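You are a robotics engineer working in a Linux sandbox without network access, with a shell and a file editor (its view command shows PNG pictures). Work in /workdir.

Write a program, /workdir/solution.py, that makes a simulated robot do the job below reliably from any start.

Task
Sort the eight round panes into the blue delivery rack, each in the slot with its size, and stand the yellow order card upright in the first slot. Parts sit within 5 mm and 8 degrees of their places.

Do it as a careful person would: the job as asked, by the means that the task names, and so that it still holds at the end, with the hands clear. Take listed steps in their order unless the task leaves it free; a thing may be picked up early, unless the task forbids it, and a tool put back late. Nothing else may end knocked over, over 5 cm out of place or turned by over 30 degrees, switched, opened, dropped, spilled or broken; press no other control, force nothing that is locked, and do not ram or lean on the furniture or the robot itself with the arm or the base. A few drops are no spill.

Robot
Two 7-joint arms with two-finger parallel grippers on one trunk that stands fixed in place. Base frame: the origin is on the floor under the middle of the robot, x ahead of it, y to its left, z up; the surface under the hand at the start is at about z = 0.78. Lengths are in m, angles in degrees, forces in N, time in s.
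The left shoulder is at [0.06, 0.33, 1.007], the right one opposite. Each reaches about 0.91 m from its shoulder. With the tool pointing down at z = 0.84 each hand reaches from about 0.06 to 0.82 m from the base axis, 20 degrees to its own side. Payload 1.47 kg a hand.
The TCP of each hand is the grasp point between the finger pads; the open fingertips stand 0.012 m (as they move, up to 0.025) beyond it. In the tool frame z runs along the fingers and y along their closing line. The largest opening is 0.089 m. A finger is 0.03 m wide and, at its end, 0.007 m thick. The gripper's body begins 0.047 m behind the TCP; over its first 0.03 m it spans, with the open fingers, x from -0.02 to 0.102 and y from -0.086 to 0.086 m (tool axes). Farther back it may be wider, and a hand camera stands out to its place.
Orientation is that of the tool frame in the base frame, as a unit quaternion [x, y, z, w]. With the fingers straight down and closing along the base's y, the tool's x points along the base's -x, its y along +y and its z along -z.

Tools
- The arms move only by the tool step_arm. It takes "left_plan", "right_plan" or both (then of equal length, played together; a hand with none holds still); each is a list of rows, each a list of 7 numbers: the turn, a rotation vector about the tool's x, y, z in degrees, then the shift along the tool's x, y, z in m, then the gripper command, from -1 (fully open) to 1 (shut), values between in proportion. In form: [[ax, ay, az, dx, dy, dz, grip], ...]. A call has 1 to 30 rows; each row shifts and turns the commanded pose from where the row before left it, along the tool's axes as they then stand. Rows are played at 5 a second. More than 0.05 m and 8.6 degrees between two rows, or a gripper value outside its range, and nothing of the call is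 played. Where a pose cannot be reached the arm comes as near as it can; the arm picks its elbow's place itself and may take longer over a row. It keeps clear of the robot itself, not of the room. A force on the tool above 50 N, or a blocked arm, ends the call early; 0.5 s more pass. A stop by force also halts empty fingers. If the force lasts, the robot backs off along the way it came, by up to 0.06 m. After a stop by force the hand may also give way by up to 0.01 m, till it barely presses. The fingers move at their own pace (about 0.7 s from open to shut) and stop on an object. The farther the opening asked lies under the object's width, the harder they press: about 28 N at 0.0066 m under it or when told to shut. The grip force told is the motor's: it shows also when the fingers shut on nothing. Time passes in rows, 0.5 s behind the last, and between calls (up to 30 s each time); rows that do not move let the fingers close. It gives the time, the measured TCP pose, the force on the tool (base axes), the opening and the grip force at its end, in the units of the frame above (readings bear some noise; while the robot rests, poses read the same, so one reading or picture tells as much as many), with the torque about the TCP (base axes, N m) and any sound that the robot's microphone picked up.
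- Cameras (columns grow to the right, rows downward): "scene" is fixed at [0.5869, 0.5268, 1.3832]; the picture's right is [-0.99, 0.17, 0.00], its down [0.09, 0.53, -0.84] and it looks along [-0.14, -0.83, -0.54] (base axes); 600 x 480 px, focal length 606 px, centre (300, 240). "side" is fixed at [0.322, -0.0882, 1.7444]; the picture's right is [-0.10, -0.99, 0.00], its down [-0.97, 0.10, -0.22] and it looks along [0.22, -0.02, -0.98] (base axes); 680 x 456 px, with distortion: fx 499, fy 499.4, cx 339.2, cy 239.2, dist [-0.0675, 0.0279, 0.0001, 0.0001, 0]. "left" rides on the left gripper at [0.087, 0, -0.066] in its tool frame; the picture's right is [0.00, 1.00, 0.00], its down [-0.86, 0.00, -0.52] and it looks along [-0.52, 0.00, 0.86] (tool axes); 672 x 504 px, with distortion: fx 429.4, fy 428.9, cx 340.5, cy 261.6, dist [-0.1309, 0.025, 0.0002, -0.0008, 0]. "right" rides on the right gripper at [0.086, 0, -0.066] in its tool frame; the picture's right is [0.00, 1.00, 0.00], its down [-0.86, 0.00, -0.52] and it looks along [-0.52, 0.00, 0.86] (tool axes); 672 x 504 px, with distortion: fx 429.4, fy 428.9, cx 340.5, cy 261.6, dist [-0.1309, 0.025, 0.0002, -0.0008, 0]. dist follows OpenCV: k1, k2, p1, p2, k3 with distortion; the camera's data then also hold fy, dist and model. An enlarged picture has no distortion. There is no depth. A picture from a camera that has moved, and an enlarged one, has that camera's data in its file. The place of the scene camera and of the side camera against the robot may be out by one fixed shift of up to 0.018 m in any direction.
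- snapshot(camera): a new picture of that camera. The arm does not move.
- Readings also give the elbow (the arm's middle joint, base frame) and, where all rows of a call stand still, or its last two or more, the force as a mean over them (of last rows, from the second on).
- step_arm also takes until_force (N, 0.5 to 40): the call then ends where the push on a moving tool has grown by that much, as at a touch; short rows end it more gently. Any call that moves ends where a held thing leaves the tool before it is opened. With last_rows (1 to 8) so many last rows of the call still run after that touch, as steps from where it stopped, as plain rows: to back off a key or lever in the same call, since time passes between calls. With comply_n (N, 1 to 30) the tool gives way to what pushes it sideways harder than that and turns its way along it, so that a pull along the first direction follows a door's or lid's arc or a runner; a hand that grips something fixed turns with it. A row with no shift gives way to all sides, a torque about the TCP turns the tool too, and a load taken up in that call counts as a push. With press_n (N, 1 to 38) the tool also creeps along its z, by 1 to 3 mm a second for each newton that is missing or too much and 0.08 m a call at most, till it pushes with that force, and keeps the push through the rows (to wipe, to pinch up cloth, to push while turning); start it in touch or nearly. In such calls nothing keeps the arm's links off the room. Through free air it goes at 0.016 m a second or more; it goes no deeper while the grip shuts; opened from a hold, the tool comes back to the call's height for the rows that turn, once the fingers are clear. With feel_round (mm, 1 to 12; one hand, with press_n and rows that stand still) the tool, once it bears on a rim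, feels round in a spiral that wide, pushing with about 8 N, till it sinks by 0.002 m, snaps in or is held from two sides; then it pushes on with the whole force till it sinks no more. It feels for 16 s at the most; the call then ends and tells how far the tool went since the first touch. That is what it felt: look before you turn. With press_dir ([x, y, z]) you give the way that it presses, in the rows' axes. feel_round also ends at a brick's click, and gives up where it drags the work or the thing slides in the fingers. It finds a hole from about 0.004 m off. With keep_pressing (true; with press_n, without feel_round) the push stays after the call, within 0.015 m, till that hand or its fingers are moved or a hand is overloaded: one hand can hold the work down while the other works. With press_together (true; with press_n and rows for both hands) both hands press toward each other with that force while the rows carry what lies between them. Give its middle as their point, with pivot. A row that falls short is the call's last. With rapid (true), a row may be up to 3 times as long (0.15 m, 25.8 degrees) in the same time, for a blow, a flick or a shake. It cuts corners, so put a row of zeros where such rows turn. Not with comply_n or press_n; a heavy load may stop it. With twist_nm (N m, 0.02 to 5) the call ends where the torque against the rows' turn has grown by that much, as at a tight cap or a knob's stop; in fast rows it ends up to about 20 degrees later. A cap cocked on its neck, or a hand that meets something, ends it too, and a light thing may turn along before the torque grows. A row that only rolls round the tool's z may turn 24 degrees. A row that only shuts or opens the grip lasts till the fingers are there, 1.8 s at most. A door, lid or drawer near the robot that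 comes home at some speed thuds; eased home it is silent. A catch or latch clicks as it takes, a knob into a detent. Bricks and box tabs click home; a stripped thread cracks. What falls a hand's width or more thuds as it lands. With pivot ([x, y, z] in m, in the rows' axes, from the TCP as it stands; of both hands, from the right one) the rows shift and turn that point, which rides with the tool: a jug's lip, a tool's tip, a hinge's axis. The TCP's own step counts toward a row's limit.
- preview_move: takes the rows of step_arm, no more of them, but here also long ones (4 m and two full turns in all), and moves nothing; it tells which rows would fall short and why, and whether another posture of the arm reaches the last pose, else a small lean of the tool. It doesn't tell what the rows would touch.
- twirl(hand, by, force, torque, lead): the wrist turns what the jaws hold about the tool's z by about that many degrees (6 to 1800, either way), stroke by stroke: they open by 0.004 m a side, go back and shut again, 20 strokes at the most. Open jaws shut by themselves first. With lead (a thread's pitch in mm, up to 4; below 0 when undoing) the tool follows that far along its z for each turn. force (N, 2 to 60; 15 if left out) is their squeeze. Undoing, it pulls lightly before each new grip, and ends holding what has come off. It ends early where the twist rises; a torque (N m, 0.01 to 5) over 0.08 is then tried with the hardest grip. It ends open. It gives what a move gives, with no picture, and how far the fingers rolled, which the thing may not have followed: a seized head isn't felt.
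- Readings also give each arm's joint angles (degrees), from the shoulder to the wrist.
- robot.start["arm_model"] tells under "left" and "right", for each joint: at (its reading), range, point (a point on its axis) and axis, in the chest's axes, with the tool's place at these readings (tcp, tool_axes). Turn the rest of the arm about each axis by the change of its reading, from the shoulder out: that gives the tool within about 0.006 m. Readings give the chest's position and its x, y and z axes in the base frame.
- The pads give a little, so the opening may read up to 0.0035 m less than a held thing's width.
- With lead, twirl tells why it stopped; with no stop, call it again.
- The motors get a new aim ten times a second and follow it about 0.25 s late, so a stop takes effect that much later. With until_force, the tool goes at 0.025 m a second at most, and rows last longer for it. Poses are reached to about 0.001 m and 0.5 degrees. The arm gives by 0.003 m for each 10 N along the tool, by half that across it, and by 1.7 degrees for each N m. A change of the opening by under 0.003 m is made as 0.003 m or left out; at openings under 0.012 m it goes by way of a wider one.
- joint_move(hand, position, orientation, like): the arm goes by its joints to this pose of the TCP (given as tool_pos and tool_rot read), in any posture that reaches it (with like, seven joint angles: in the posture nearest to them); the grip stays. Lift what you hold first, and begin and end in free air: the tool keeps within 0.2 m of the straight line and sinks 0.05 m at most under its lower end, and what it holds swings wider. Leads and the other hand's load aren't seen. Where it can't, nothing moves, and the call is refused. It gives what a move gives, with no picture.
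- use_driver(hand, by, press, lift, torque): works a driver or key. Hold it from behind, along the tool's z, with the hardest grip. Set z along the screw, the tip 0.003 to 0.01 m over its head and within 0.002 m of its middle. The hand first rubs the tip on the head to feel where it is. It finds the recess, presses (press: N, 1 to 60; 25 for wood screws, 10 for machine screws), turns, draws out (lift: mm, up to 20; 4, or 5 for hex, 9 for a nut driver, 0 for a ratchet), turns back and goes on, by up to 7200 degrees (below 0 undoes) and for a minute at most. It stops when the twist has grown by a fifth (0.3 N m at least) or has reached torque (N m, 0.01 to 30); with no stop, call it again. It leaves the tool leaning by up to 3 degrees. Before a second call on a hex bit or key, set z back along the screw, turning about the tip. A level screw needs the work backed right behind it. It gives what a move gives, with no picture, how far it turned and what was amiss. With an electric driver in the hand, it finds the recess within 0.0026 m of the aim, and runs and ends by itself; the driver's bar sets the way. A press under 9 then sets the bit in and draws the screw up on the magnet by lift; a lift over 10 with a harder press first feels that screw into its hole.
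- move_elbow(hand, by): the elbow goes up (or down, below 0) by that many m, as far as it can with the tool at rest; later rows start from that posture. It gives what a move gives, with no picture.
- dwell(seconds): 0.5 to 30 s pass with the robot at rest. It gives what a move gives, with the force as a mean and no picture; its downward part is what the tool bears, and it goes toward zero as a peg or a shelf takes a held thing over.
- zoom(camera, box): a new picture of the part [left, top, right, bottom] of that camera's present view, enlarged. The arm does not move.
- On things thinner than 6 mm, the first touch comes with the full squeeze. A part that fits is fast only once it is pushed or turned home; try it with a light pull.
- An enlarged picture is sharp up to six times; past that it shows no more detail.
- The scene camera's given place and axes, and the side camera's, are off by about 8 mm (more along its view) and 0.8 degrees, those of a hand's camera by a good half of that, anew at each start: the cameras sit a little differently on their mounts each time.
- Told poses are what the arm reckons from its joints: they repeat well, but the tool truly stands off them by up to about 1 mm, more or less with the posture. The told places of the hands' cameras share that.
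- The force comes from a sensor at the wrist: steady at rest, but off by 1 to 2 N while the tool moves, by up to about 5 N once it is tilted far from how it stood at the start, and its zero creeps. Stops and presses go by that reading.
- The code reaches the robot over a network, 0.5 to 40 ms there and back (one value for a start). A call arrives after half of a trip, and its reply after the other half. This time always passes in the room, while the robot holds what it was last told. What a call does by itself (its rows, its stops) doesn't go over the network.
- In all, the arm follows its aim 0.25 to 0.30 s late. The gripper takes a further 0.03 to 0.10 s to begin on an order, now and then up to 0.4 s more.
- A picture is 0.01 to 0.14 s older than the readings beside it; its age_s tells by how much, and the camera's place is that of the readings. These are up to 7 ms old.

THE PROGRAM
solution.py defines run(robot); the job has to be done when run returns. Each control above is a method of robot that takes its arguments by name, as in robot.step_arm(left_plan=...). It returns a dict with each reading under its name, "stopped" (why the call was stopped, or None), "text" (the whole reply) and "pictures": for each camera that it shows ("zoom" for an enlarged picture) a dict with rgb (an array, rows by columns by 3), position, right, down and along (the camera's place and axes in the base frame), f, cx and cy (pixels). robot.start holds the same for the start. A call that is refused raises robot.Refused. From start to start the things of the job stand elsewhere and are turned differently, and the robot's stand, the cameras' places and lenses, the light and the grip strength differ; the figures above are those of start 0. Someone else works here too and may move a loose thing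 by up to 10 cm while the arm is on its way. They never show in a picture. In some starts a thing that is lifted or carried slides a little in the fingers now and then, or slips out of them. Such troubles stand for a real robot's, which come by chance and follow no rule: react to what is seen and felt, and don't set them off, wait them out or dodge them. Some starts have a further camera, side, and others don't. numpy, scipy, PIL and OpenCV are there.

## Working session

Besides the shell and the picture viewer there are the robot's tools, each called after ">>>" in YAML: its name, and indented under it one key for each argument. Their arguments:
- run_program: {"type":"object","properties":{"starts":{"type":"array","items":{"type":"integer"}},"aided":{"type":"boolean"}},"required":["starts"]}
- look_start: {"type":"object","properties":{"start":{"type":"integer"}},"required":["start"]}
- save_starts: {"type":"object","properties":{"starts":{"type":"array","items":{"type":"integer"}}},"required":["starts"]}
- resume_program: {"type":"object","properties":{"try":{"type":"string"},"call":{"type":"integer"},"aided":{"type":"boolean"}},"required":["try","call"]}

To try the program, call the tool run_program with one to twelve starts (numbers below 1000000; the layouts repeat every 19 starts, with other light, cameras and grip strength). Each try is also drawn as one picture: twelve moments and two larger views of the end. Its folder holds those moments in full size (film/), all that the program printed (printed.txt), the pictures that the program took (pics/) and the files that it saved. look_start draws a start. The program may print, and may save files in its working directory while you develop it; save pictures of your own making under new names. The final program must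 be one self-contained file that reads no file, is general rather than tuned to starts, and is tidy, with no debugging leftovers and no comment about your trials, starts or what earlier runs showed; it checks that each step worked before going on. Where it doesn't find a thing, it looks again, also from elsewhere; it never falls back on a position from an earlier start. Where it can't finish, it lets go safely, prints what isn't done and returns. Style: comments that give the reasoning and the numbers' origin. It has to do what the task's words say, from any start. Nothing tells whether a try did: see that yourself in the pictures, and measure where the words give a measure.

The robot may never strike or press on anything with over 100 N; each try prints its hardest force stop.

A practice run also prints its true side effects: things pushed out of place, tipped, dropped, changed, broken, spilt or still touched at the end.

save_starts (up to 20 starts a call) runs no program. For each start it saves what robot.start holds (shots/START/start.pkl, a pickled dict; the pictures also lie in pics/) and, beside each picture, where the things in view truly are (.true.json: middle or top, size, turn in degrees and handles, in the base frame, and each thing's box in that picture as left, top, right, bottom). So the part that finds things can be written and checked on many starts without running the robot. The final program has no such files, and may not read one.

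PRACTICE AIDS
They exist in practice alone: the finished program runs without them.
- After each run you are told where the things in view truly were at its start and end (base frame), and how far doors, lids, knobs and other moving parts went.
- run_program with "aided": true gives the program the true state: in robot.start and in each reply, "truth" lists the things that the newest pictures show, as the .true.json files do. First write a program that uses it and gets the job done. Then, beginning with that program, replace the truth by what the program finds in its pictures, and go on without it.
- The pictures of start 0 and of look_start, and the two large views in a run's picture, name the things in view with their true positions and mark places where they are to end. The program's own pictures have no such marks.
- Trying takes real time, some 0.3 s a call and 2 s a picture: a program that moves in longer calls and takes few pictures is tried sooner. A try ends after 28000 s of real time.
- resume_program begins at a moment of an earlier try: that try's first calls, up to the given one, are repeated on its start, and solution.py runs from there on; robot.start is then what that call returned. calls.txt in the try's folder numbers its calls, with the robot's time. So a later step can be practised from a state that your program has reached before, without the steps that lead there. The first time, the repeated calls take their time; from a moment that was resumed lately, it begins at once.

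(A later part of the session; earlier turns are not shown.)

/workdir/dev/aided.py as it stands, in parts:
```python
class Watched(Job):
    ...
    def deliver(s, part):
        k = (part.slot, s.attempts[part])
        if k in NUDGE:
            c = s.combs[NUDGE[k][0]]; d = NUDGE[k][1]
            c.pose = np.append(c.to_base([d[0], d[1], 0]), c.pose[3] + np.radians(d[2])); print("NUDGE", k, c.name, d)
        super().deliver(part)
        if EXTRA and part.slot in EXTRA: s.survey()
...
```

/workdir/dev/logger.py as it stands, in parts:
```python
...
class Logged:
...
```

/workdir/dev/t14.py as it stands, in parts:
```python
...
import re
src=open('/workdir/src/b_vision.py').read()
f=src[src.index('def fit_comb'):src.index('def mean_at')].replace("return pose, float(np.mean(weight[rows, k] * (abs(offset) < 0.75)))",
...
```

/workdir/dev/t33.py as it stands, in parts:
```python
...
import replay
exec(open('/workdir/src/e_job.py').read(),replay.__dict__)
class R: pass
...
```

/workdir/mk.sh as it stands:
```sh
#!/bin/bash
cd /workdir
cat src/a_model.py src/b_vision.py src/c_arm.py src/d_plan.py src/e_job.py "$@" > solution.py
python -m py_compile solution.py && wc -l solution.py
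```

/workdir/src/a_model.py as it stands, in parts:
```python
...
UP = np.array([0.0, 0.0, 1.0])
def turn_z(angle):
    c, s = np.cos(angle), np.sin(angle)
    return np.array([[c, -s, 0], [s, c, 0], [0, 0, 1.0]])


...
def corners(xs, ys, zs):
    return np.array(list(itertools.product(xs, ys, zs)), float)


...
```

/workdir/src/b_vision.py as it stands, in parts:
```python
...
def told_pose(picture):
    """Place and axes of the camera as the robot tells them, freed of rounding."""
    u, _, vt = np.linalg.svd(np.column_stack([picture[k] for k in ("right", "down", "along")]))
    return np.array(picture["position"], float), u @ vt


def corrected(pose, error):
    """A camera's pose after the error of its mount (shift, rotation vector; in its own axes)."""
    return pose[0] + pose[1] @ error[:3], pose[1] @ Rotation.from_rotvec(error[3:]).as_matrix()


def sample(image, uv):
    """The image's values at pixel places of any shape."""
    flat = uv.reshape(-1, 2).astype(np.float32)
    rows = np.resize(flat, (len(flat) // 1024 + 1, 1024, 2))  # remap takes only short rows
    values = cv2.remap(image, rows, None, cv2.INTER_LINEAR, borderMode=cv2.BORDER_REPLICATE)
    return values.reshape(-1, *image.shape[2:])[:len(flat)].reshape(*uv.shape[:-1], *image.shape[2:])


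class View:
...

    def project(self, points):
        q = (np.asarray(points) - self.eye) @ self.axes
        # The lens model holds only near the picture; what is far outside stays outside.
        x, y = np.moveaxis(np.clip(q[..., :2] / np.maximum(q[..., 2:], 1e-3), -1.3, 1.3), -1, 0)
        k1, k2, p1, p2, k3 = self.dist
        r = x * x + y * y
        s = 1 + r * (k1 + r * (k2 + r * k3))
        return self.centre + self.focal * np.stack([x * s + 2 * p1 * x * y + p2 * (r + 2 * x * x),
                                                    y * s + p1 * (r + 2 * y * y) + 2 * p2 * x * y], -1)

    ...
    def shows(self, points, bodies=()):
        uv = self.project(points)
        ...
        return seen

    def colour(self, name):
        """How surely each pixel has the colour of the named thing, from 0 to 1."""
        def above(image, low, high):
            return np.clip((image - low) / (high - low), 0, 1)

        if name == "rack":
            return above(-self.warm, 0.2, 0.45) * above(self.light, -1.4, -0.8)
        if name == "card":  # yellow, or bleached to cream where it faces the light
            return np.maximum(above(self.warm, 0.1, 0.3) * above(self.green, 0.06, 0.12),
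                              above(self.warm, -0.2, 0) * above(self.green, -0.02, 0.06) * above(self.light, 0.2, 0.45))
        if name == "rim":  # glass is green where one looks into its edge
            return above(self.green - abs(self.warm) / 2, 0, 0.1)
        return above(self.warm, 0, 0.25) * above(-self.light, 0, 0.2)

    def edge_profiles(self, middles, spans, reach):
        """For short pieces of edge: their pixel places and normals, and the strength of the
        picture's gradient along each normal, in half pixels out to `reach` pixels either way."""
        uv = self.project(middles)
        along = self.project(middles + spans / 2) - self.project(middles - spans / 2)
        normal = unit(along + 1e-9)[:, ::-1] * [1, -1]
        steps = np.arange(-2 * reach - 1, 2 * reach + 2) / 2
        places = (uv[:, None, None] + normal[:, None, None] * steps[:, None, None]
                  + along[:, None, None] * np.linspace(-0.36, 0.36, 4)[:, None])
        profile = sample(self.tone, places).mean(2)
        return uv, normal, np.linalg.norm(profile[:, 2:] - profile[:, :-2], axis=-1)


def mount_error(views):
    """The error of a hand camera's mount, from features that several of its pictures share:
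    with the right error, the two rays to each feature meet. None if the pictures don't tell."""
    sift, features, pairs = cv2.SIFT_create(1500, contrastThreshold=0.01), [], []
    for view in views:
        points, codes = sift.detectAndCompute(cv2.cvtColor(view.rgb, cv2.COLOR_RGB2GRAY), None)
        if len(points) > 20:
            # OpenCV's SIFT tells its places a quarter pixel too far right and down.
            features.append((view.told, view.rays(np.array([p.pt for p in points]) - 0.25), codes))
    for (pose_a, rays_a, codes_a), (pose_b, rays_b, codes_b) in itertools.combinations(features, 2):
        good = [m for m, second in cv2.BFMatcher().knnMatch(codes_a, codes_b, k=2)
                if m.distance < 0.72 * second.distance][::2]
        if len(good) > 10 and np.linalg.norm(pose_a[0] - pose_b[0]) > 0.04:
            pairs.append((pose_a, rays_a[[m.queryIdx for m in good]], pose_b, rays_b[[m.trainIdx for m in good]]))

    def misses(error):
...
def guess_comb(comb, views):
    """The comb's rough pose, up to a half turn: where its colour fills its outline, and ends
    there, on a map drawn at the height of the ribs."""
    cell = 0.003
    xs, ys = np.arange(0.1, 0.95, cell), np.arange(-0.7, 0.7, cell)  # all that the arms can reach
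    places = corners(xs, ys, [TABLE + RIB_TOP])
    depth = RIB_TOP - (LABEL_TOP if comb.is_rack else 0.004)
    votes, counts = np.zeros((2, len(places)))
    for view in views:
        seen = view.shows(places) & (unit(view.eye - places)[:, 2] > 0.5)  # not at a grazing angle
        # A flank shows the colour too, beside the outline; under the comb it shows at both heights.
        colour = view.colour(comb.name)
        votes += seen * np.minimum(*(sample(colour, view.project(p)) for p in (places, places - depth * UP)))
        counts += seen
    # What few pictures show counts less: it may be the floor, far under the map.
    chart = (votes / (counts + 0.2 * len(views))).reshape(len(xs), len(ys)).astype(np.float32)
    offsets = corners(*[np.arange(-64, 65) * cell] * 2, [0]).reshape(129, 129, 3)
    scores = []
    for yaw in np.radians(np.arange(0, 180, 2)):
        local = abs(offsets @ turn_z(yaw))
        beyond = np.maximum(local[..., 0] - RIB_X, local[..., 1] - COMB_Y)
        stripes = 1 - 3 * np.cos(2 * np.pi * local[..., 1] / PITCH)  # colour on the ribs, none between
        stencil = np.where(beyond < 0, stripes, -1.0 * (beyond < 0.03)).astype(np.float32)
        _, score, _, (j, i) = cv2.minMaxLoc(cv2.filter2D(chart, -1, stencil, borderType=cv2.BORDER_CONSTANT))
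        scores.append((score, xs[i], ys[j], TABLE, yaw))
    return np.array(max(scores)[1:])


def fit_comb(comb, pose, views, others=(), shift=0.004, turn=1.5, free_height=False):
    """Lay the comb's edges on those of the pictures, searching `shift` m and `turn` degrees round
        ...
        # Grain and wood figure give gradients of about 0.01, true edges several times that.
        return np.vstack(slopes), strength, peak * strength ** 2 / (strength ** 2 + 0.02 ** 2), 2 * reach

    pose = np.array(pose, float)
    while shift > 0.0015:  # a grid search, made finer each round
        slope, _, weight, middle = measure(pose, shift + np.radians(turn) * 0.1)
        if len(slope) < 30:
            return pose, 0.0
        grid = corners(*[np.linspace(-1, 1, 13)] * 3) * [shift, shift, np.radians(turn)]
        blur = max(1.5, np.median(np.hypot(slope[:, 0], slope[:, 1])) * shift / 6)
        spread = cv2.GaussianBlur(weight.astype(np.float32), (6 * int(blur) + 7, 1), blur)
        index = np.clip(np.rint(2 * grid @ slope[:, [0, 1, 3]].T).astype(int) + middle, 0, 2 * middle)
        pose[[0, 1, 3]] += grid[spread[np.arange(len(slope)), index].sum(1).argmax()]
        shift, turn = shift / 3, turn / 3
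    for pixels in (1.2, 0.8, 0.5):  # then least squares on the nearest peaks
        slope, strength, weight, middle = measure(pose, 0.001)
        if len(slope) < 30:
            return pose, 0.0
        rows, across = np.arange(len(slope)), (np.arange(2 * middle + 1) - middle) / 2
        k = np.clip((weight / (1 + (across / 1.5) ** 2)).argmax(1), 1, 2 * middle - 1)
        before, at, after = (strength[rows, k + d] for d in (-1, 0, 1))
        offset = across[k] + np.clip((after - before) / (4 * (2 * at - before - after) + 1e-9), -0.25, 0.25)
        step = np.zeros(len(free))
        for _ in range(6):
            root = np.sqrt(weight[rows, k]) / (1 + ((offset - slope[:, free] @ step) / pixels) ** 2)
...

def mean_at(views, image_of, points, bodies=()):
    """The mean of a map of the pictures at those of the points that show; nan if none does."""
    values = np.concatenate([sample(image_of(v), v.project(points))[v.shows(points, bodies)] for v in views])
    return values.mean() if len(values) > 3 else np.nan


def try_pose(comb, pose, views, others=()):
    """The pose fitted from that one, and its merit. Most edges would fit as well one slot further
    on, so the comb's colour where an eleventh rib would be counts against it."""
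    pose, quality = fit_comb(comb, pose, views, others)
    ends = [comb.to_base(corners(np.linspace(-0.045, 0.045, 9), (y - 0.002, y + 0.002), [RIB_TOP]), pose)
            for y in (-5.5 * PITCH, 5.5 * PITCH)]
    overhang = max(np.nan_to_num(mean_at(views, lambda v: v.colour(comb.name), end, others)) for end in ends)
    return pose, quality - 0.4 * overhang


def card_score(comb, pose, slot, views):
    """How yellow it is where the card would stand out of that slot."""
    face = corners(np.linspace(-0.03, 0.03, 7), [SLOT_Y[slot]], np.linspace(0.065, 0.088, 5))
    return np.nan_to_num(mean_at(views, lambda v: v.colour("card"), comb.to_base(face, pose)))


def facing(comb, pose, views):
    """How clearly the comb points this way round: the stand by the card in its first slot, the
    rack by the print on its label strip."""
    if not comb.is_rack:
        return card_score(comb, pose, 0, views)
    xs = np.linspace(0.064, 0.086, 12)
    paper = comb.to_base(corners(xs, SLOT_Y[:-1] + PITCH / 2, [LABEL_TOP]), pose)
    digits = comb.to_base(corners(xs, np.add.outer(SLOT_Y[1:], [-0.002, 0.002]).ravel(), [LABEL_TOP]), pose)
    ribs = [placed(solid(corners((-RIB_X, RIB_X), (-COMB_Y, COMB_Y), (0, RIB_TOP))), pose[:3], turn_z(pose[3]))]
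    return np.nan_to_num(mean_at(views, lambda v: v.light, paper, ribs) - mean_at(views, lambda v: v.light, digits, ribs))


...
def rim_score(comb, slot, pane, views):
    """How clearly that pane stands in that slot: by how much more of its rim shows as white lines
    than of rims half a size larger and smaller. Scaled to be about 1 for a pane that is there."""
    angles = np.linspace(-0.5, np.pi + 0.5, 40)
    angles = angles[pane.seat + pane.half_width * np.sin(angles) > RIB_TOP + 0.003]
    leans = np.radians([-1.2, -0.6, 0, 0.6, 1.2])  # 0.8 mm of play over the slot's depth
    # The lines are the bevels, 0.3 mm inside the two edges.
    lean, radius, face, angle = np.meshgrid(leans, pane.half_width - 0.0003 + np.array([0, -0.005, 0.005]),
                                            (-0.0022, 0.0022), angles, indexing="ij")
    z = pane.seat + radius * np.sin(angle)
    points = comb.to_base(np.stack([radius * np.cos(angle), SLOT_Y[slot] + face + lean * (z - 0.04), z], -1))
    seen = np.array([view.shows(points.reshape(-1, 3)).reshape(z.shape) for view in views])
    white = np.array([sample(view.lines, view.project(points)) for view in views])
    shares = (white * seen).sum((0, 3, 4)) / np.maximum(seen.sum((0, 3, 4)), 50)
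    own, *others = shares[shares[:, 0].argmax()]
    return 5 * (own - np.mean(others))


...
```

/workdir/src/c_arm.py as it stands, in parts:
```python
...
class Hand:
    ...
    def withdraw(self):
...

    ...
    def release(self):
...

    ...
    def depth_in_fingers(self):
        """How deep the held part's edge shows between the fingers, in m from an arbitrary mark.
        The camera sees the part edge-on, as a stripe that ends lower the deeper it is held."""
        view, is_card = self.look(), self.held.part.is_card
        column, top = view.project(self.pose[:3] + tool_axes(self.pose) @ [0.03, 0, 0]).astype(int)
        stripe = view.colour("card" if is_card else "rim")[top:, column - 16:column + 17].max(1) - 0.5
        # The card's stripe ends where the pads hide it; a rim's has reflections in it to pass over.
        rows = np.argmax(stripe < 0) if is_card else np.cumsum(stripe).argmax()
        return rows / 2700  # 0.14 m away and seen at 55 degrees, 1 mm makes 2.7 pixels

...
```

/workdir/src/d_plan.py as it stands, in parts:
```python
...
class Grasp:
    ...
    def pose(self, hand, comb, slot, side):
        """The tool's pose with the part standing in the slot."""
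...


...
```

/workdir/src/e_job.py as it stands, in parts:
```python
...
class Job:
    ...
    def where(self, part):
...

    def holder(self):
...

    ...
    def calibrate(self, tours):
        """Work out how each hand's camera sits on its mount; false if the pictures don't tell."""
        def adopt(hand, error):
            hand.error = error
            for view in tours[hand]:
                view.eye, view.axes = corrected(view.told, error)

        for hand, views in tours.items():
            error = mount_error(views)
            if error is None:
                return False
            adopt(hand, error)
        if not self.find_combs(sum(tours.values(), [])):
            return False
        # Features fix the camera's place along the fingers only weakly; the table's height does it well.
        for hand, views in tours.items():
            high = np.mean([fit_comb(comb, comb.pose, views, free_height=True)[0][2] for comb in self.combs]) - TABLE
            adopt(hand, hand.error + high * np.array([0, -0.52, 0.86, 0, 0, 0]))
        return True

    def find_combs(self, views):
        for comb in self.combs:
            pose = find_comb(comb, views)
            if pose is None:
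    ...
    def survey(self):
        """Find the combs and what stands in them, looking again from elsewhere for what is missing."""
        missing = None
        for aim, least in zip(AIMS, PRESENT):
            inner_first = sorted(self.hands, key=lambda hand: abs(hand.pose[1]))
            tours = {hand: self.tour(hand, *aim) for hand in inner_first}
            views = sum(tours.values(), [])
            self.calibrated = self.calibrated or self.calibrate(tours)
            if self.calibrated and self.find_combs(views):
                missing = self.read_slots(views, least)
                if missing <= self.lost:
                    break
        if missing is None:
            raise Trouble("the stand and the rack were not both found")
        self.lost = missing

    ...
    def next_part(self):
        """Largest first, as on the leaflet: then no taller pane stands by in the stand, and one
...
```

```bash
cd /workdir && python - <<'E'
p='src/b_vision.py'; s=open(p).read()
old=s[s.index("def sample(image, uv):"):s.index("    def project(self, points):")]
new='''def above(image, low, high):
    """0 up to `low`, 1 from `high` on."""
    return np.clip((image - low) / (high - low), 0, 1)


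def packed(image):
    """Values from 0 to 1 as bytes; a survey keeps a dozen pictures with all their maps."""
    return np.uint8(255 * image + 0.5)


def sample(image, uv):
    """A packed image's values at pixel places of any shape."""
    flat = uv.reshape(-1, 2).astype(np.float32)
    rows = np.resize(flat, (len(flat) // 1024 + 1, 1024, 2))  # remap takes only short rows
    values = cv2.remap(image, rows, None, cv2.INTER_LINEAR, borderMode=cv2.BORDER_REPLICATE) / np.float32(255)
    return values.reshape(-1, *image.shape[2:])[:len(flat)].reshape(*uv.shape[:-1], *image.shape[2:])


class View:
    """A picture with its camera, and the solids (fingers, held part) that stand in its way."""

    def __init__(self, picture, error, blinds, cast=None):
        rgb, self.blinds = np.ascontiguousarray(picture["rgb"]), blinds
        self.told = told_pose(picture)
        self.eye, self.axes = corrected(self.told, error)
        self.focal = np.array([picture["f"], picture.get("fy", picture["f"])])
        self.centre = np.array([picture["cx"], picture["cy"]]) - 0.5  # pixel middles at whole numbers
        self.dist = np.array(picture.get("dist", np.zeros(5)), float)
        self.size = np.array(rgb.shape[1::-1])
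        self.grey = cv2.cvtColor(rgb, cv2.COLOR_RGB2GRAY)
        # The root lifts the dark wood's edges to about the strength of the bright ones.
        tone = cv2.GaussianBlur(np.sqrt(rgb / np.float32(255)), (0, 0), 0.6)
        self.tone = packed(tone)
        # Thin white lines, widened by a pixel; the table's grain gives about 0.02.
        round_5, round_3 = (cv2.getStructuringElement(cv2.MORPH_ELLIPSE, (n, n)) for n in (5, 3))
        ridge = cv2.dilate(cv2.morphologyEx(tone.min(2), cv2.MORPH_TOPHAT, round_5), round_3)
        # Colour is judged against the grey table, which takes out the camera's cast and the light
        # of the room. From afar the table is the picture's median; close up the cast must be told.
        red, middle, blue = cv2.split(np.log(cv2.GaussianBlur(rgb.astype(np.float32), (0, 0), 1.2) + 6))
        hues = np.array([red - blue, middle - (red + blue) / 2])
        self.cast = np.median(hues[:, ::4, ::4], axis=(1, 2), keepdims=True) if cast is None else cast
        (warm, green), light = hues - self.cast, middle - np.median(middle[::4, ::4])
        # How surely each pixel shows the named thing.
        self.maps = {
            "line": packed(ridge ** 2 / (ridge ** 2 + 0.05 ** 2)),
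            "paper": packed(above(light, -2, 2)),
            "stand": packed(above(warm, 0, 0.25) * above(-light, 0, 0.2)),
            "rack": packed(above(-warm, 0.2, 0.45) * above(light, -1.4, -0.8)),
            # Yellow, or bleached to cream where it faces the light.
            "card": packed(np.maximum(above(warm, 0.1, 0.3) * above(green, 0.06, 0.12),
                                      above(warm, -0.2, 0) * above(green, -0.02, 0.06) * above(light, 0.2, 0.45))),
            # Glass is green where one looks into its edge.
            "rim": packed(above(green - abs(warm) / 2, 0, 0.1))}

'''
s=s.replace(old,new)
old=s[s.index("    def colour(self, name):"):s.index("    def edge_profiles(")]
s=s.replace(old,'''    def read(self, name, points):
        """The named map's values where the points show."""
        return sample(self.maps[name], self.project(points))

''')
s=s.replace("sift.detectAndCompute(cv2.cvtColor(view.rgb, cv2.COLOR_RGB2GRAY), None)","sift.detectAndCompute(view.grey, None)")
s=s.replace('''        colour = view.colour(comb.name)
        votes += seen * np.minimum(*(sample(colour, view.project(p)) for p in (places, places - depth * UP)))
''','''        votes += seen * np.minimum(view.read(comb.name, places), view.read(comb.name, places - depth * UP))
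''')
old=s[s.index("        grid = corners(*[np.linspace(-1, 1, 13)]"):s.index("        shift, turn = shift / 3")]
new='''        blur = max(1.5, np.median(np.hypot(slope[:, 0], slope[:, 1])) * shift / 6)
        spread = cv2.GaussianBlur(weight.astype(np.float32), (6 * int(blur) + 7, 1), blur).ravel()
        first = np.arange(len(slope)) * (2 * middle + 1)  # of each piece's profile, in the flat array
        grid = corners(*[np.linspace(-1, 1, 13)] * 3) * [shift, shift, np.radians(turn)]
        votes = [spread[first + np.clip(2 * steps @ slope[:, [0, 1, 3]].T + middle + 0.5, 0, 2 * middle).astype(int)].sum(1)
                 for steps in np.split(grid, 169)]  # a line at a time, to save memory
        pose[[0, 1, 3]] += grid[np.argmax(votes)]
'''
s=s.replace(old,new)
s=s.replace('''def mean_at(views, image_of, points, bodies=()):
    """The mean of a map of the pictures at those of the points that show; nan if none does."""
    values = np.concatenate([sample(image_of(v), v.project(points))[v.shows(points, bodies)] for v in views])''','''def mean_at(views, name, points, bodies=()):
    """The mean of the named map at those of the points that show; nan if hardly any does."""
    values = np.concatenate([view.read(name, points)[view.shows(points, bodies)] for view in views])''')
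s=s.replace("mean_at(views, lambda v: v.colour(comb.name), end, others)","mean_at(views, comb.name, end, others)").replace('mean_at(views, lambda v: v.colour("card"), ','mean_at(views, "card", ')
s=s.replace("return np.nan_to_num(mean_at(views, lambda v: v.light, paper, ribs) - mean_at(views, lambda v: v.light, digits, ribs))",'return 4 * np.nan_to_num(mean_at(views, "paper", paper, ribs) - mean_at(views, "paper", digits, ribs))')
s=s.replace("white = np.array([sample(view.lines, view.project(points)) for view in views])",'white = np.array([view.read("line", points) for view in views])')
open(p,'w').write(s)
p='src/c_arm.py'; s=open(p).read()
s=s.replace('''view.colour("card" if is_card else "rim")[top:, column - 16:column + 17].max(1) - 0.5''','''view.maps["card" if is_card else "rim"][top:, column - 16:column + 17].max(1) - 127.5''')
open(p,'w').write(s)
p='src/e_job.py'; s=open(p).read()
s=s.replace('''        """Work out how each hand's camera sits on its mount; false if the pictures don't tell."""''','''        """Work out how each hand's camera sits on its mount, and find the combs with that; false if
        the pictures don't tell."""''')
s=s.replace('''        if not self.find_combs(sum(tours.values(), [])):
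            return False
''','''        all_views = sum(tours.values(), [])
        if not self.find_combs(all_views):
            return False
''').replace('''            adopt(hand, hand.error + high * np.array([0, -0.52, 0.86, 0, 0, 0]))
        return True
''','''            adopt(hand, hand.error + high * np.array([0, -0.52, 0.86, 0, 0, 0]))
        for comb in self.combs:
            comb.pose = fit_comb(comb, comb.pose, all_views)[0]
        self.calibrated = True
        return True
''').replace('''            self.calibrated = self.calibrated or self.calibrate(tours)
            if self.calibrated and self.find_combs(views):
''','''            if self.find_combs(views) if self.calibrated else self.calibrate(tours):
''')
open(p,'w').write(s)
E
cd dev; sed -i 's/print(j.find_combs(V)); //' t34.py; OMP_NUM_THREADS=1 python t34.py 011_start19; OMP_NUM_THREADS=1 python -m cProfile -s tottime t34.py 011_start19 | sed -n '14,34p' | cut -c1-140
```

```text
bare peak 12 now 12 cpu 0.0
imports peak 94 now 94 cpu 0.3
views peak 172 now 165 cpu 0.9
mount_error peak 259 now 204 cpu 2.4
mount_error peak 260 now 204 cpu 3.9
guess_comb peak 260 now 218 cpu 4.9
find_comb peak 260 now 223 cpu 8.7
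guess_comb peak 260 now 224 cpu 9.7
find_comb peak 260 now 224 cpu 12.5
True
set()
slots peak 260 now 224 cpu 14.5
[[0, 4, 1, 6, 3, 8, 2, 7, 5], [None, None, None, None, None, None, None, None, None]] [0.56169845 0.04963549 0.78       4.54653905] [ 0.5896971  -0.24967057  0.78        2.62381068]
plan peak 260 now 224 cpu 14.7
plan peak 241 now 201 cpu 15.7
         2812272 function calls (2795675 primitive calls) in 16.957 seconds

   Ordered by: internal time

   ncalls  tottime  percall  cumtime  percall filename:lineno(function)
    71998    4.640    0.000    4.640    0.000 {method 'reduce' of 'numpy.ufunc' objects}
       12    1.858    0.155    1.858    0.155 {method 'detectAndCompute' of 'cv2.Feature2D' objects}
     3372    1.318    0.000    3.608    0.001 <string>:63(hidden)
    13104    1.182    0.000    1.576    0.000 <string>:225(project)
     1056    1.157    0.001    4.056    0.004 <string>:252(edge_profiles)
      180    0.903    0.005    0.903    0.005 {filter2D}
       22    0.875    0.040    9.168    0.417 <string>:326(fit_comb)
       30    0.769    0.026    0.769    0.026 {method 'knnMatch' of 'cv2.DescriptorMatcher' objects}
     3396    0.504    0.000    0.504    0.000 {remap}
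   104800    0.223    0.000    0.337    0.000 numeric.py:1420(normalize_axis_tuple)
    37695    0.206    0.000    0.206    0.000 {method 'astype' of 'numpy.ndarray' objects}
       96    0.187    0.002    7.803    0.081 <string>:332(measure)
    13005    0.157    0.000    0.545    0.000 numeric.py:1556(cross)
       12    0.142    0.012    0.142    0.012 {imread}
    52371    0.138    0.000    0.537    0.000 numeric.py:1482(moveaxis)
```

```bash
cd /workdir && cat > dev/drops.py <<'E'

# emulate a slip: the fingers open at a random row of the rise or the carry
class Dropper(Logged):
    want = None; rng = None
    def __getattr__(s, name):
        call = Logged.__getattr__(s, name)
        def f(**k):
            if name == "step_arm" and s.want is not None and "until_force" not in k:
                key = next(iter(k)); rows = k[key]
                if rows[0][6] == 1 and len(rows) > 2:
                    if s.want < len(rows):
                        rows = [r[:6] + [1 if i < s.want else 0.7] for i, r in enumerate(rows[:s.want + 3])]
                        s.want = None; r = call(**{key: rows}); s.where = r[key[:-4] + "tool_pos"]
                        s.r.dwell(seconds=3)
                        return {**r, "stopped": "left the tool"}
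                    s.want -= len(rows)
            return call(**k)
        return f
class DropJob(Watched):
    def work(s):
        for hand in s.hands: hand.release()
        s.survey(); rng = np.random.default_rng(int(s.stand.pose[0] * 1e5))
        drop = set(rng.choice(9, 4, replace=False))
        while part := s.next_part():
            s.robot.want = int(rng.integers(0, 18)) if part.slot in drop else None; k = s.robot.want
            try: s.deliver(part)
            except Trouble as t:
                for hand in s.hands: hand.withdraw()
                if "slipped" not in str(t): print("skip", part.name, t); s.attempts[part] = 99; continue
                T = s.robot.snapshot(camera="scene")["truth"]
                for t in T:
                    if t["name"] == ("order card" if part.is_card else "round pane") and abs(max(t["size"]) - 2 * part.half_width) < .003:
                        c = np.array(t["centre"])
                        print("DROP", part.slot, k, "at", np.array(s.robot.where), "->", c.round(3).tolist(), "tilt", t["tilt"], *[(turn_z(b.pose[3]).T @ (c - b.pose[:3]) * 1000).round() for b in s.combs])
                        break
                else: print("DROP", part.slot, k, "gone")
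                if s.holder() is None and s.where(part): s.where(part)[0].holds[s.where(part)[1]] = None
Job = DropJob; Logged = Dropper
E
./mk.sh dev/logger.py dev/aided.py dev/drops.py
```

```text
1220 solution.py
```

>>> run_program:
  starts: [1,4,8,10,12,17]
  aided: true

```text
start 1: the program ran to its end; ended at 0 s after 0 calls; force stops 0; side effects: none; picture: runs/012_start1/film.png
truly, at the start (base frame, m): delivery rack middle [0.519, -0.102, 0.809], turned 110.0 degrees; round pane middle [0.409, 0.152, 0.854], turned -99.0 degrees; round pane middle [0.44, 0.147, 0.837], turned -99.0 degrees; round pane middle [0.47, 0.142, 0.866], turned -99.0 degrees; round pane middle [0.501, 0.137, 0.849], turned -99.0 degrees; round pane middle [0.532, 0.132, 0.878], turned -99.0 degrees; round pane middle [0.562, 0.127, 0.843], turned -99.0 degrees; round pane middle [0.593, 0.122, 0.872], turned -99.0 degrees; round pane middle [0.624, 0.117, 0.86], turned -99.0 degrees; order card middle [0.379, 0.156, 0.842], turned -99.0 degrees; pane stand middle [0.501, 0.137, 0.809], turned -99.0 degrees
truly, at the end (base frame, m): delivery rack middle [0.519, -0.102, 0.809], turned 110.0 degrees; round pane middle [0.409, 0.152, 0.854], turned -99.0 degrees; round pane middle [0.44, 0.147, 0.837], turned -99.0 degrees; round pane middle [0.47, 0.142, 0.866], turned -99.0 degrees; round pane middle [0.501, 0.137, 0.849], turned -99.0 degrees; round pane middle [0.532, 0.132, 0.878], turned -99.0 degrees; round pane middle [0.562, 0.127, 0.843], turned -99.0 degrees; round pane middle [0.593, 0.122, 0.872], turned -99.0 degrees; round pane middle [0.624, 0.117, 0.86], turned -99.0 degrees; order card middle [0.379, 0.156, 0.842], turned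 -99.0 degrees; pane stand middle [0.501, 0.137, 0.809], turned -99.0 degrees
e 635, in release
    self.set_gap(WORK_GAP)
    ~~~~~~~~~~~~^^^^^^^^^^
  File "solution.py", line 631, in set_gap
    self.take_in(self.robot.step_arm(**{f"{self.name}_plan": [[0, 0, 0, 0, 0, 0, self.grip]]}))
                 ^^^^^^^^^^^^^^^^^^^
  File "solution.py", line 1188, in __getattr__
    call = Logged.__getattr__(s, name)
  File "solution.py", line 1188, in __getattr__
    call = Logged.__getattr__(s, name)
  File "solution.py", line 1188, in __getattr__
    call = Logged.__getattr__(s, name)
  [Previous line repeated 989 more times]
RecursionError: maximum recursion depth exceeded

start 4: the program ran to its end; ended at 0 s after 0 calls; force stops 0; side effects: none; picture: runs/012_start4/film.png
truly, at the start (base frame, m): delivery rack middle [0.474, -0.219, 0.809], turned 82.0 degrees; round pane middle [0.403, 0.082, 0.854], turned -100.0 degrees; round pane middle [0.434, 0.077, 0.837], turned -100.0 degrees; round pane middle [0.464, 0.072, 0.866], turned -100.0 degrees; round pane middle [0.495, 0.066, 0.849], turned -100.0 degrees; round pane middle [0.525, 0.061, 0.878], turned -100.0 degrees; round pane middle [0.556, 0.055, 0.843], turned -100.0 degrees; round pane middle [0.586, 0.05, 0.872], turned -100.0 degrees; round pane middle [0.617, 0.044, 0.86], turned -100.0 degrees; order card middle [0.372, 0.088, 0.842], turned -100.0 degrees; pane stand middle [0.495, 0.066, 0.809], turned -100.0 degrees
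truly, at the end (base frame, m): delivery rack middle [0.474, -0.219, 0.809], turned 82.0 degrees; round pane middle [0.403, 0.082, 0.854], turned -100.0 degrees; round pane middle [0.434, 0.077, 0.837], turned -100.0 degrees; round pane middle [0.464, 0.072, 0.866], turned -100.0 degrees; round pane middle [0.495, 0.066, 0.849], turned -100.0 degrees; round pane middle [0.525, 0.061, 0.878], turned -100.0 degrees; round pane middle [0.556, 0.055, 0.843], turned -100.0 degrees; round pane middle [0.586, 0.05, 0.872], turned -100.0 degrees; round pane middle [0.617, 0.044, 0.86], turned -100.0 degrees; order card middle [0.372, 0.088, 0.842], turned -100.0 degrees; pane stand middle [0.495, 0.066, 0.809], turned -100.0 degrees
e 635, in release
    self.set_gap(WORK_GAP)
    ~~~~~~~~~~~~^^^^^^^^^^
  File "solution.py", line 631, in set_gap
    self.take_in(self.robot.step_arm(**{f"{self.name}_plan": [[0, 0, 0, 0, 0, 0, self.grip]]}))
                 ^^^^^^^^^^^^^^^^^^^
  File "solution.py", line 1188, in __getattr__
    call = Logged.__getattr__(s, name)
  File "solution.py", line 1188, in __getattr__
    call = Logged.__getattr__(s, name)
  File "solution.py", line 1188, in __getattr__
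    call = Logged.__getattr__(s, name)
  [Previous line repeated 989 more times]
RecursionError: maximum recursion depth exceeded

start 8: the program ran to its end; ended at 0 s after 0 calls; force stops 0; side effects: none; picture: runs/012_start8/film.png
truly, at the start (base frame, m): delivery rack middle [0.555, -0.191, 0.809], turned 156.0 degrees; round pane middle [0.502, 0.099, 0.854], turned -99.0 degrees; round pane middle [0.532, 0.094, 0.837], turned -99.0 degrees; round pane middle [0.563, 0.089, 0.866], turned -99.0 degrees; round pane middle [0.594, 0.084, 0.849], turned -99.0 degrees; round pane middle [0.624, 0.079, 0.878], turned -99.0 degrees; round pane middle [0.655, 0.074, 0.843], turned -99.0 degrees; round pane middle [0.685, 0.069, 0.872], turned -99.0 degrees; round pane middle [0.716, 0.064, 0.86], turned -99.0 degrees; order card middle [0.471, 0.104, 0.842], turned -99.0 degrees
truly, at the end (base frame, m): delivery rack middle [0.555, -0.191, 0.809], turned 156.0 degrees; round pane middle [0.502, 0.099, 0.854], turned -99.0 degrees; round pane middle [0.532, 0.094, 0.837], turned -99.0 degrees; round pane middle [0.563, 0.089, 0.866], turned -99.0 degrees; round pane middle [0.594, 0.084, 0.849], turned -99.0 degrees; round pane middle [0.624, 0.079, 0.878], turned -99.0 degrees; round pane middle [0.655, 0.074, 0.843], turned -99.0 degrees; round pane middle [0.685, 0.069, 0.872], turned -99.0 degrees; round pane middle [0.716, 0.064, 0.86], turned -99.0 degrees; order card middle [0.471, 0.104, 0.842], turned -99.0 degrees
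e 635, in release
    self.set_gap(WORK_GAP)
    ~~~~~~~~~~~~^^^^^^^^^^
  File "solution.py", line 631, in set_gap
    self.take_in(self.robot.step_arm(**{f"{self.name}_plan": [[0, 0, 0, 0, 0, 0, self.grip]]}))
                 ^^^^^^^^^^^^^^^^^^^
  File "solution.py", line 1188, in __getattr__
    call = Logged.__getattr__(s, name)
  File "solution.py", line 1188, in __getattr__
    call = Logged.__getattr__(s, name)
  File "solution.py", line 1188, in __getattr__
    call = Logged.__getattr__(s, name)
  [Previous line repeated 989 more times]
RecursionError: maximum recursion depth exceeded

start 10: the program ran to its end; ended at 0 s after 0 calls; force stops 0; side effects: none; picture: runs/012_start10/film.png
truly, at the start (base frame, m): delivery rack middle [0.527, -0.181, 0.809], turned 74.0 degrees; round pane middle [0.442, 0.131, 0.854], turned -83.0 degrees; round pane middle [0.473, 0.135, 0.837], turned -83.0 degrees; round pane middle [0.503, 0.139, 0.866], turned -83.0 degrees; round pane middle [0.534, 0.142, 0.849], turned -83.0 degrees; round pane middle [0.565, 0.146, 0.878], turned -83.0 degrees; round pane middle [0.596, 0.149, 0.843], turned -83.0 degrees; round pane middle [0.627, 0.153, 0.872], turned -83.0 degrees; round pane middle [0.657, 0.157, 0.86], turned -83.0 degrees; order card middle [0.411, 0.128, 0.842], turned -83.0 degrees; pane stand middle [0.534, 0.142, 0.809], turned -83.0 degrees; leaflet middle [0.818, -0.068, 0.913], turned -91.0 degrees; curled sandpaper middle [0.721, -0.382, 0.801], its own corners [[0.758, -0.407, 0.83], [0.683, -0.36, 0.83], [0.692, -0.344, 0.81], [0.767, -0.39, 0.809]], 36% lying open
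truly, at the end (base frame, m): delivery rack middle [0.527, -0.181, 0.809], turned 74.0 degrees; round pane middle [0.442, 0.131, 0.854], turned -83.0 degrees; round pane middle [0.473, 0.135, 0.837], turned -83.0 degrees; round pane middle [0.503, 0.139, 0.866], turned -83.0 degrees; round pane middle [0.534, 0.142, 0.849], turned -83.0 degrees; round pane middle [0.565, 0.146, 0.878], turned -83.0 degrees; round pane middle [0.596, 0.149, 0.843], turned -83.0 degrees; round pane middle [0.627, 0.153, 0.872], turned -83.0 degrees; round pane middle [0.657, 0.157, 0.86], turned -83.0 degrees; order card middle [0.411, 0.128, 0.842], turned -83.0 degrees; pane stand middle [0.534, 0.142, 0.809], turned -83.0 degrees; leaflet middle [0.818, -0.068, 0.913], turned -91.0 degrees; curled sandpaper middle [0.721, -0.382, 0.801], its own corners [[0.758, -0.407, 0.83], [0.683, -0.36, 0.83], [0.692, -0.344, 0.81], [0.767, -0.39, 0.809]], 36% lying open
e 635, in release
    self.set_gap(WORK_GAP)
    ~~~~~~~~~~~~^^^^^^^^^^
  File "solution.py", line 631, in set_gap
    self.take_in(self.robot.step_arm(**{f"{self.name}_plan": [[0, 0, 0, 0, 0, 0, self.grip]]}))
                 ^^^^^^^^^^^^^^^^^^^
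  File "solution.py", line 1188, in __getattr__
    call = Logged.__getattr__(s, name)
  File "solution.py", line 1188, in __getattr__
    call = Logged.__getattr__(s, name)
  File "solution.py", line 1188, in __getattr__
    call = Logged.__getattr__(s, name)
  [Previous line repeated 989 more times]
RecursionError: maximum recursion depth exceeded

start 12: the program ran to its end; ended at 0 s after 0 calls; force stops 0; side effects: none; picture: runs/012_start12/film.png
truly, at the start (base frame, m): delivery rack middle [0.571, -0.055, 0.809], turned -160.0 degrees; round pane middle [0.425, 0.234, 0.854], turned -90.0 degrees; round pane middle [0.456, 0.234, 0.837], turned -90.0 degrees; round pane middle [0.487, 0.234, 0.866], turned -90.0 degrees; round pane middle [0.518, 0.233, 0.849], turned -90.0 degrees; round pane middle [0.549, 0.233, 0.878], turned -90.0 degrees; round pane middle [0.58, 0.233, 0.843], turned -90.0 degrees; round pane middle [0.611, 0.233, 0.872], turned -90.0 degrees; round pane middle [0.642, 0.233, 0.86], turned -90.0 degrees; order card middle [0.394, 0.234, 0.842], turned -90.0 degrees
truly, at the end (base frame, m): delivery rack middle [0.571, -0.055, 0.809], turned -160.0 degrees; round pane middle [0.425, 0.234, 0.854], turned -90.0 degrees; round pane middle [0.456, 0.234, 0.837], turned -90.0 degrees; round pane middle [0.487, 0.234, 0.866], turned -90.0 degrees; round pane middle [0.518, 0.233, 0.849], turned -90.0 degrees; round pane middle [0.549, 0.233, 0.878], turned -90.0 degrees; round pane middle [0.58, 0.233, 0.843], turned -90.0 degrees; round pane middle [0.611, 0.233, 0.872], turned -90.0 degrees; round pane middle [0.642, 0.233, 0.86], turned -90.0 degrees; order card middle [0.394, 0.234, 0.842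], turned -90.0 degrees
e 635, in release
    self.set_gap(WORK_GAP)
    ~~~~~~~~~~~~^^^^^^^^^^
  File "solution.py", line 631, in set_gap
    self.take_in(self.robot.step_arm(**{f"{self.name}_plan": [[0, 0, 0, 0, 0, 0, self.grip]]}))
                 ^^^^^^^^^^^^^^^^^^^
  File "solution.py", line 1188, in __getattr__
    call = Logged.__getattr__(s, name)
  File "solution.py", line 1188, in __getattr__
    call = Logged.__getattr__(s, name)
  File "solution.py", line 1188, in __getattr__
    call = Logged.__getattr__(s, name)
  [Previous line repeated 989 more times]
RecursionError: maximum recursion depth exceeded

start 17: the program ran to its end; ended at 0 s after 0 calls; force stops 0; side effects: none; picture: runs/012_start17/film.png
truly, at the start (base frame, m): delivery rack middle [0.514, -0.193, 0.809], turned -78.0 degrees; round pane middle [0.441, 0.025, 0.854], turned -68.0 degrees; round pane middle [0.469, 0.037, 0.837], turned -68.0 degrees; round pane middle [0.498, 0.048, 0.866], turned -68.0 degrees; round pane middle [0.527, 0.06, 0.849], turned -68.0 degrees; round pane middle [0.556, 0.071, 0.878], turned -68.0 degrees; round pane middle [0.584, 0.083, 0.843], turned -68.0 degrees; round pane middle [0.613, 0.095, 0.872], turned -68.0 degrees; round pane middle [0.642, 0.106, 0.86], turned -68.0 degrees; order card middle [0.412, 0.013, 0.842], turned -68.0 degrees; pane stand middle [0.527, 0.06, 0.809], turned -68.0 degrees
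truly, at the end (base frame, m): delivery rack middle [0.514, -0.193, 0.809], turned -78.0 degrees; round pane middle [0.441, 0.025, 0.854], turned -68.0 degrees; round pane middle [0.469, 0.037, 0.837], turned -68.0 degrees; round pane middle [0.498, 0.048, 0.866], turned -68.0 degrees; round pane middle [0.527, 0.06, 0.849], turned -68.0 degrees; round pane middle [0.556, 0.071, 0.878], turned -68.0 degrees; round pane middle [0.584, 0.083, 0.843], turned -68.0 degrees; round pane middle [0.613, 0.095, 0.872], turned -68.0 degrees; round pane middle [0.642, 0.106, 0.86], turned -68.0 degrees; order card middle [0.412, 0.013, 0.842], turned -68.0 degrees; pane stand middle [0.527, 0.06, 0.809], turned -68.0 degrees
e 635, in release
    self.set_gap(WORK_GAP)
    ~~~~~~~~~~~~^^^^^^^^^^
  File "solution.py", line 631, in set_gap
    self.take_in(self.robot.step_arm(**{f"{self.name}_plan": [[0, 0, 0, 0, 0, 0, self.grip]]}))
                 ^^^^^^^^^^^^^^^^^^^
  File "solution.py", line 1188, in __getattr__
    call = Logged.__getattr__(s, name)
  File "solution.py", line 1188, in __getattr__
    call = Logged.__getattr__(s, name)
  File "solution.py", line 1188, in __getattr__
    call = Logged.__getattr__(s, name)
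  [Previous line repeated 989 more times]
RecursionError: maximum recursion depth exceeded
```

```bash
cd /workdir && rm -rf runs/012_*; sed -i 's/call = Logged.__getattr__(s, name)/call = super().__getattr__(name)/' dev/drops.py && ./mk.sh dev/logger.py dev/aided.py dev/drops.py
```

```text
1220 solution.py
```

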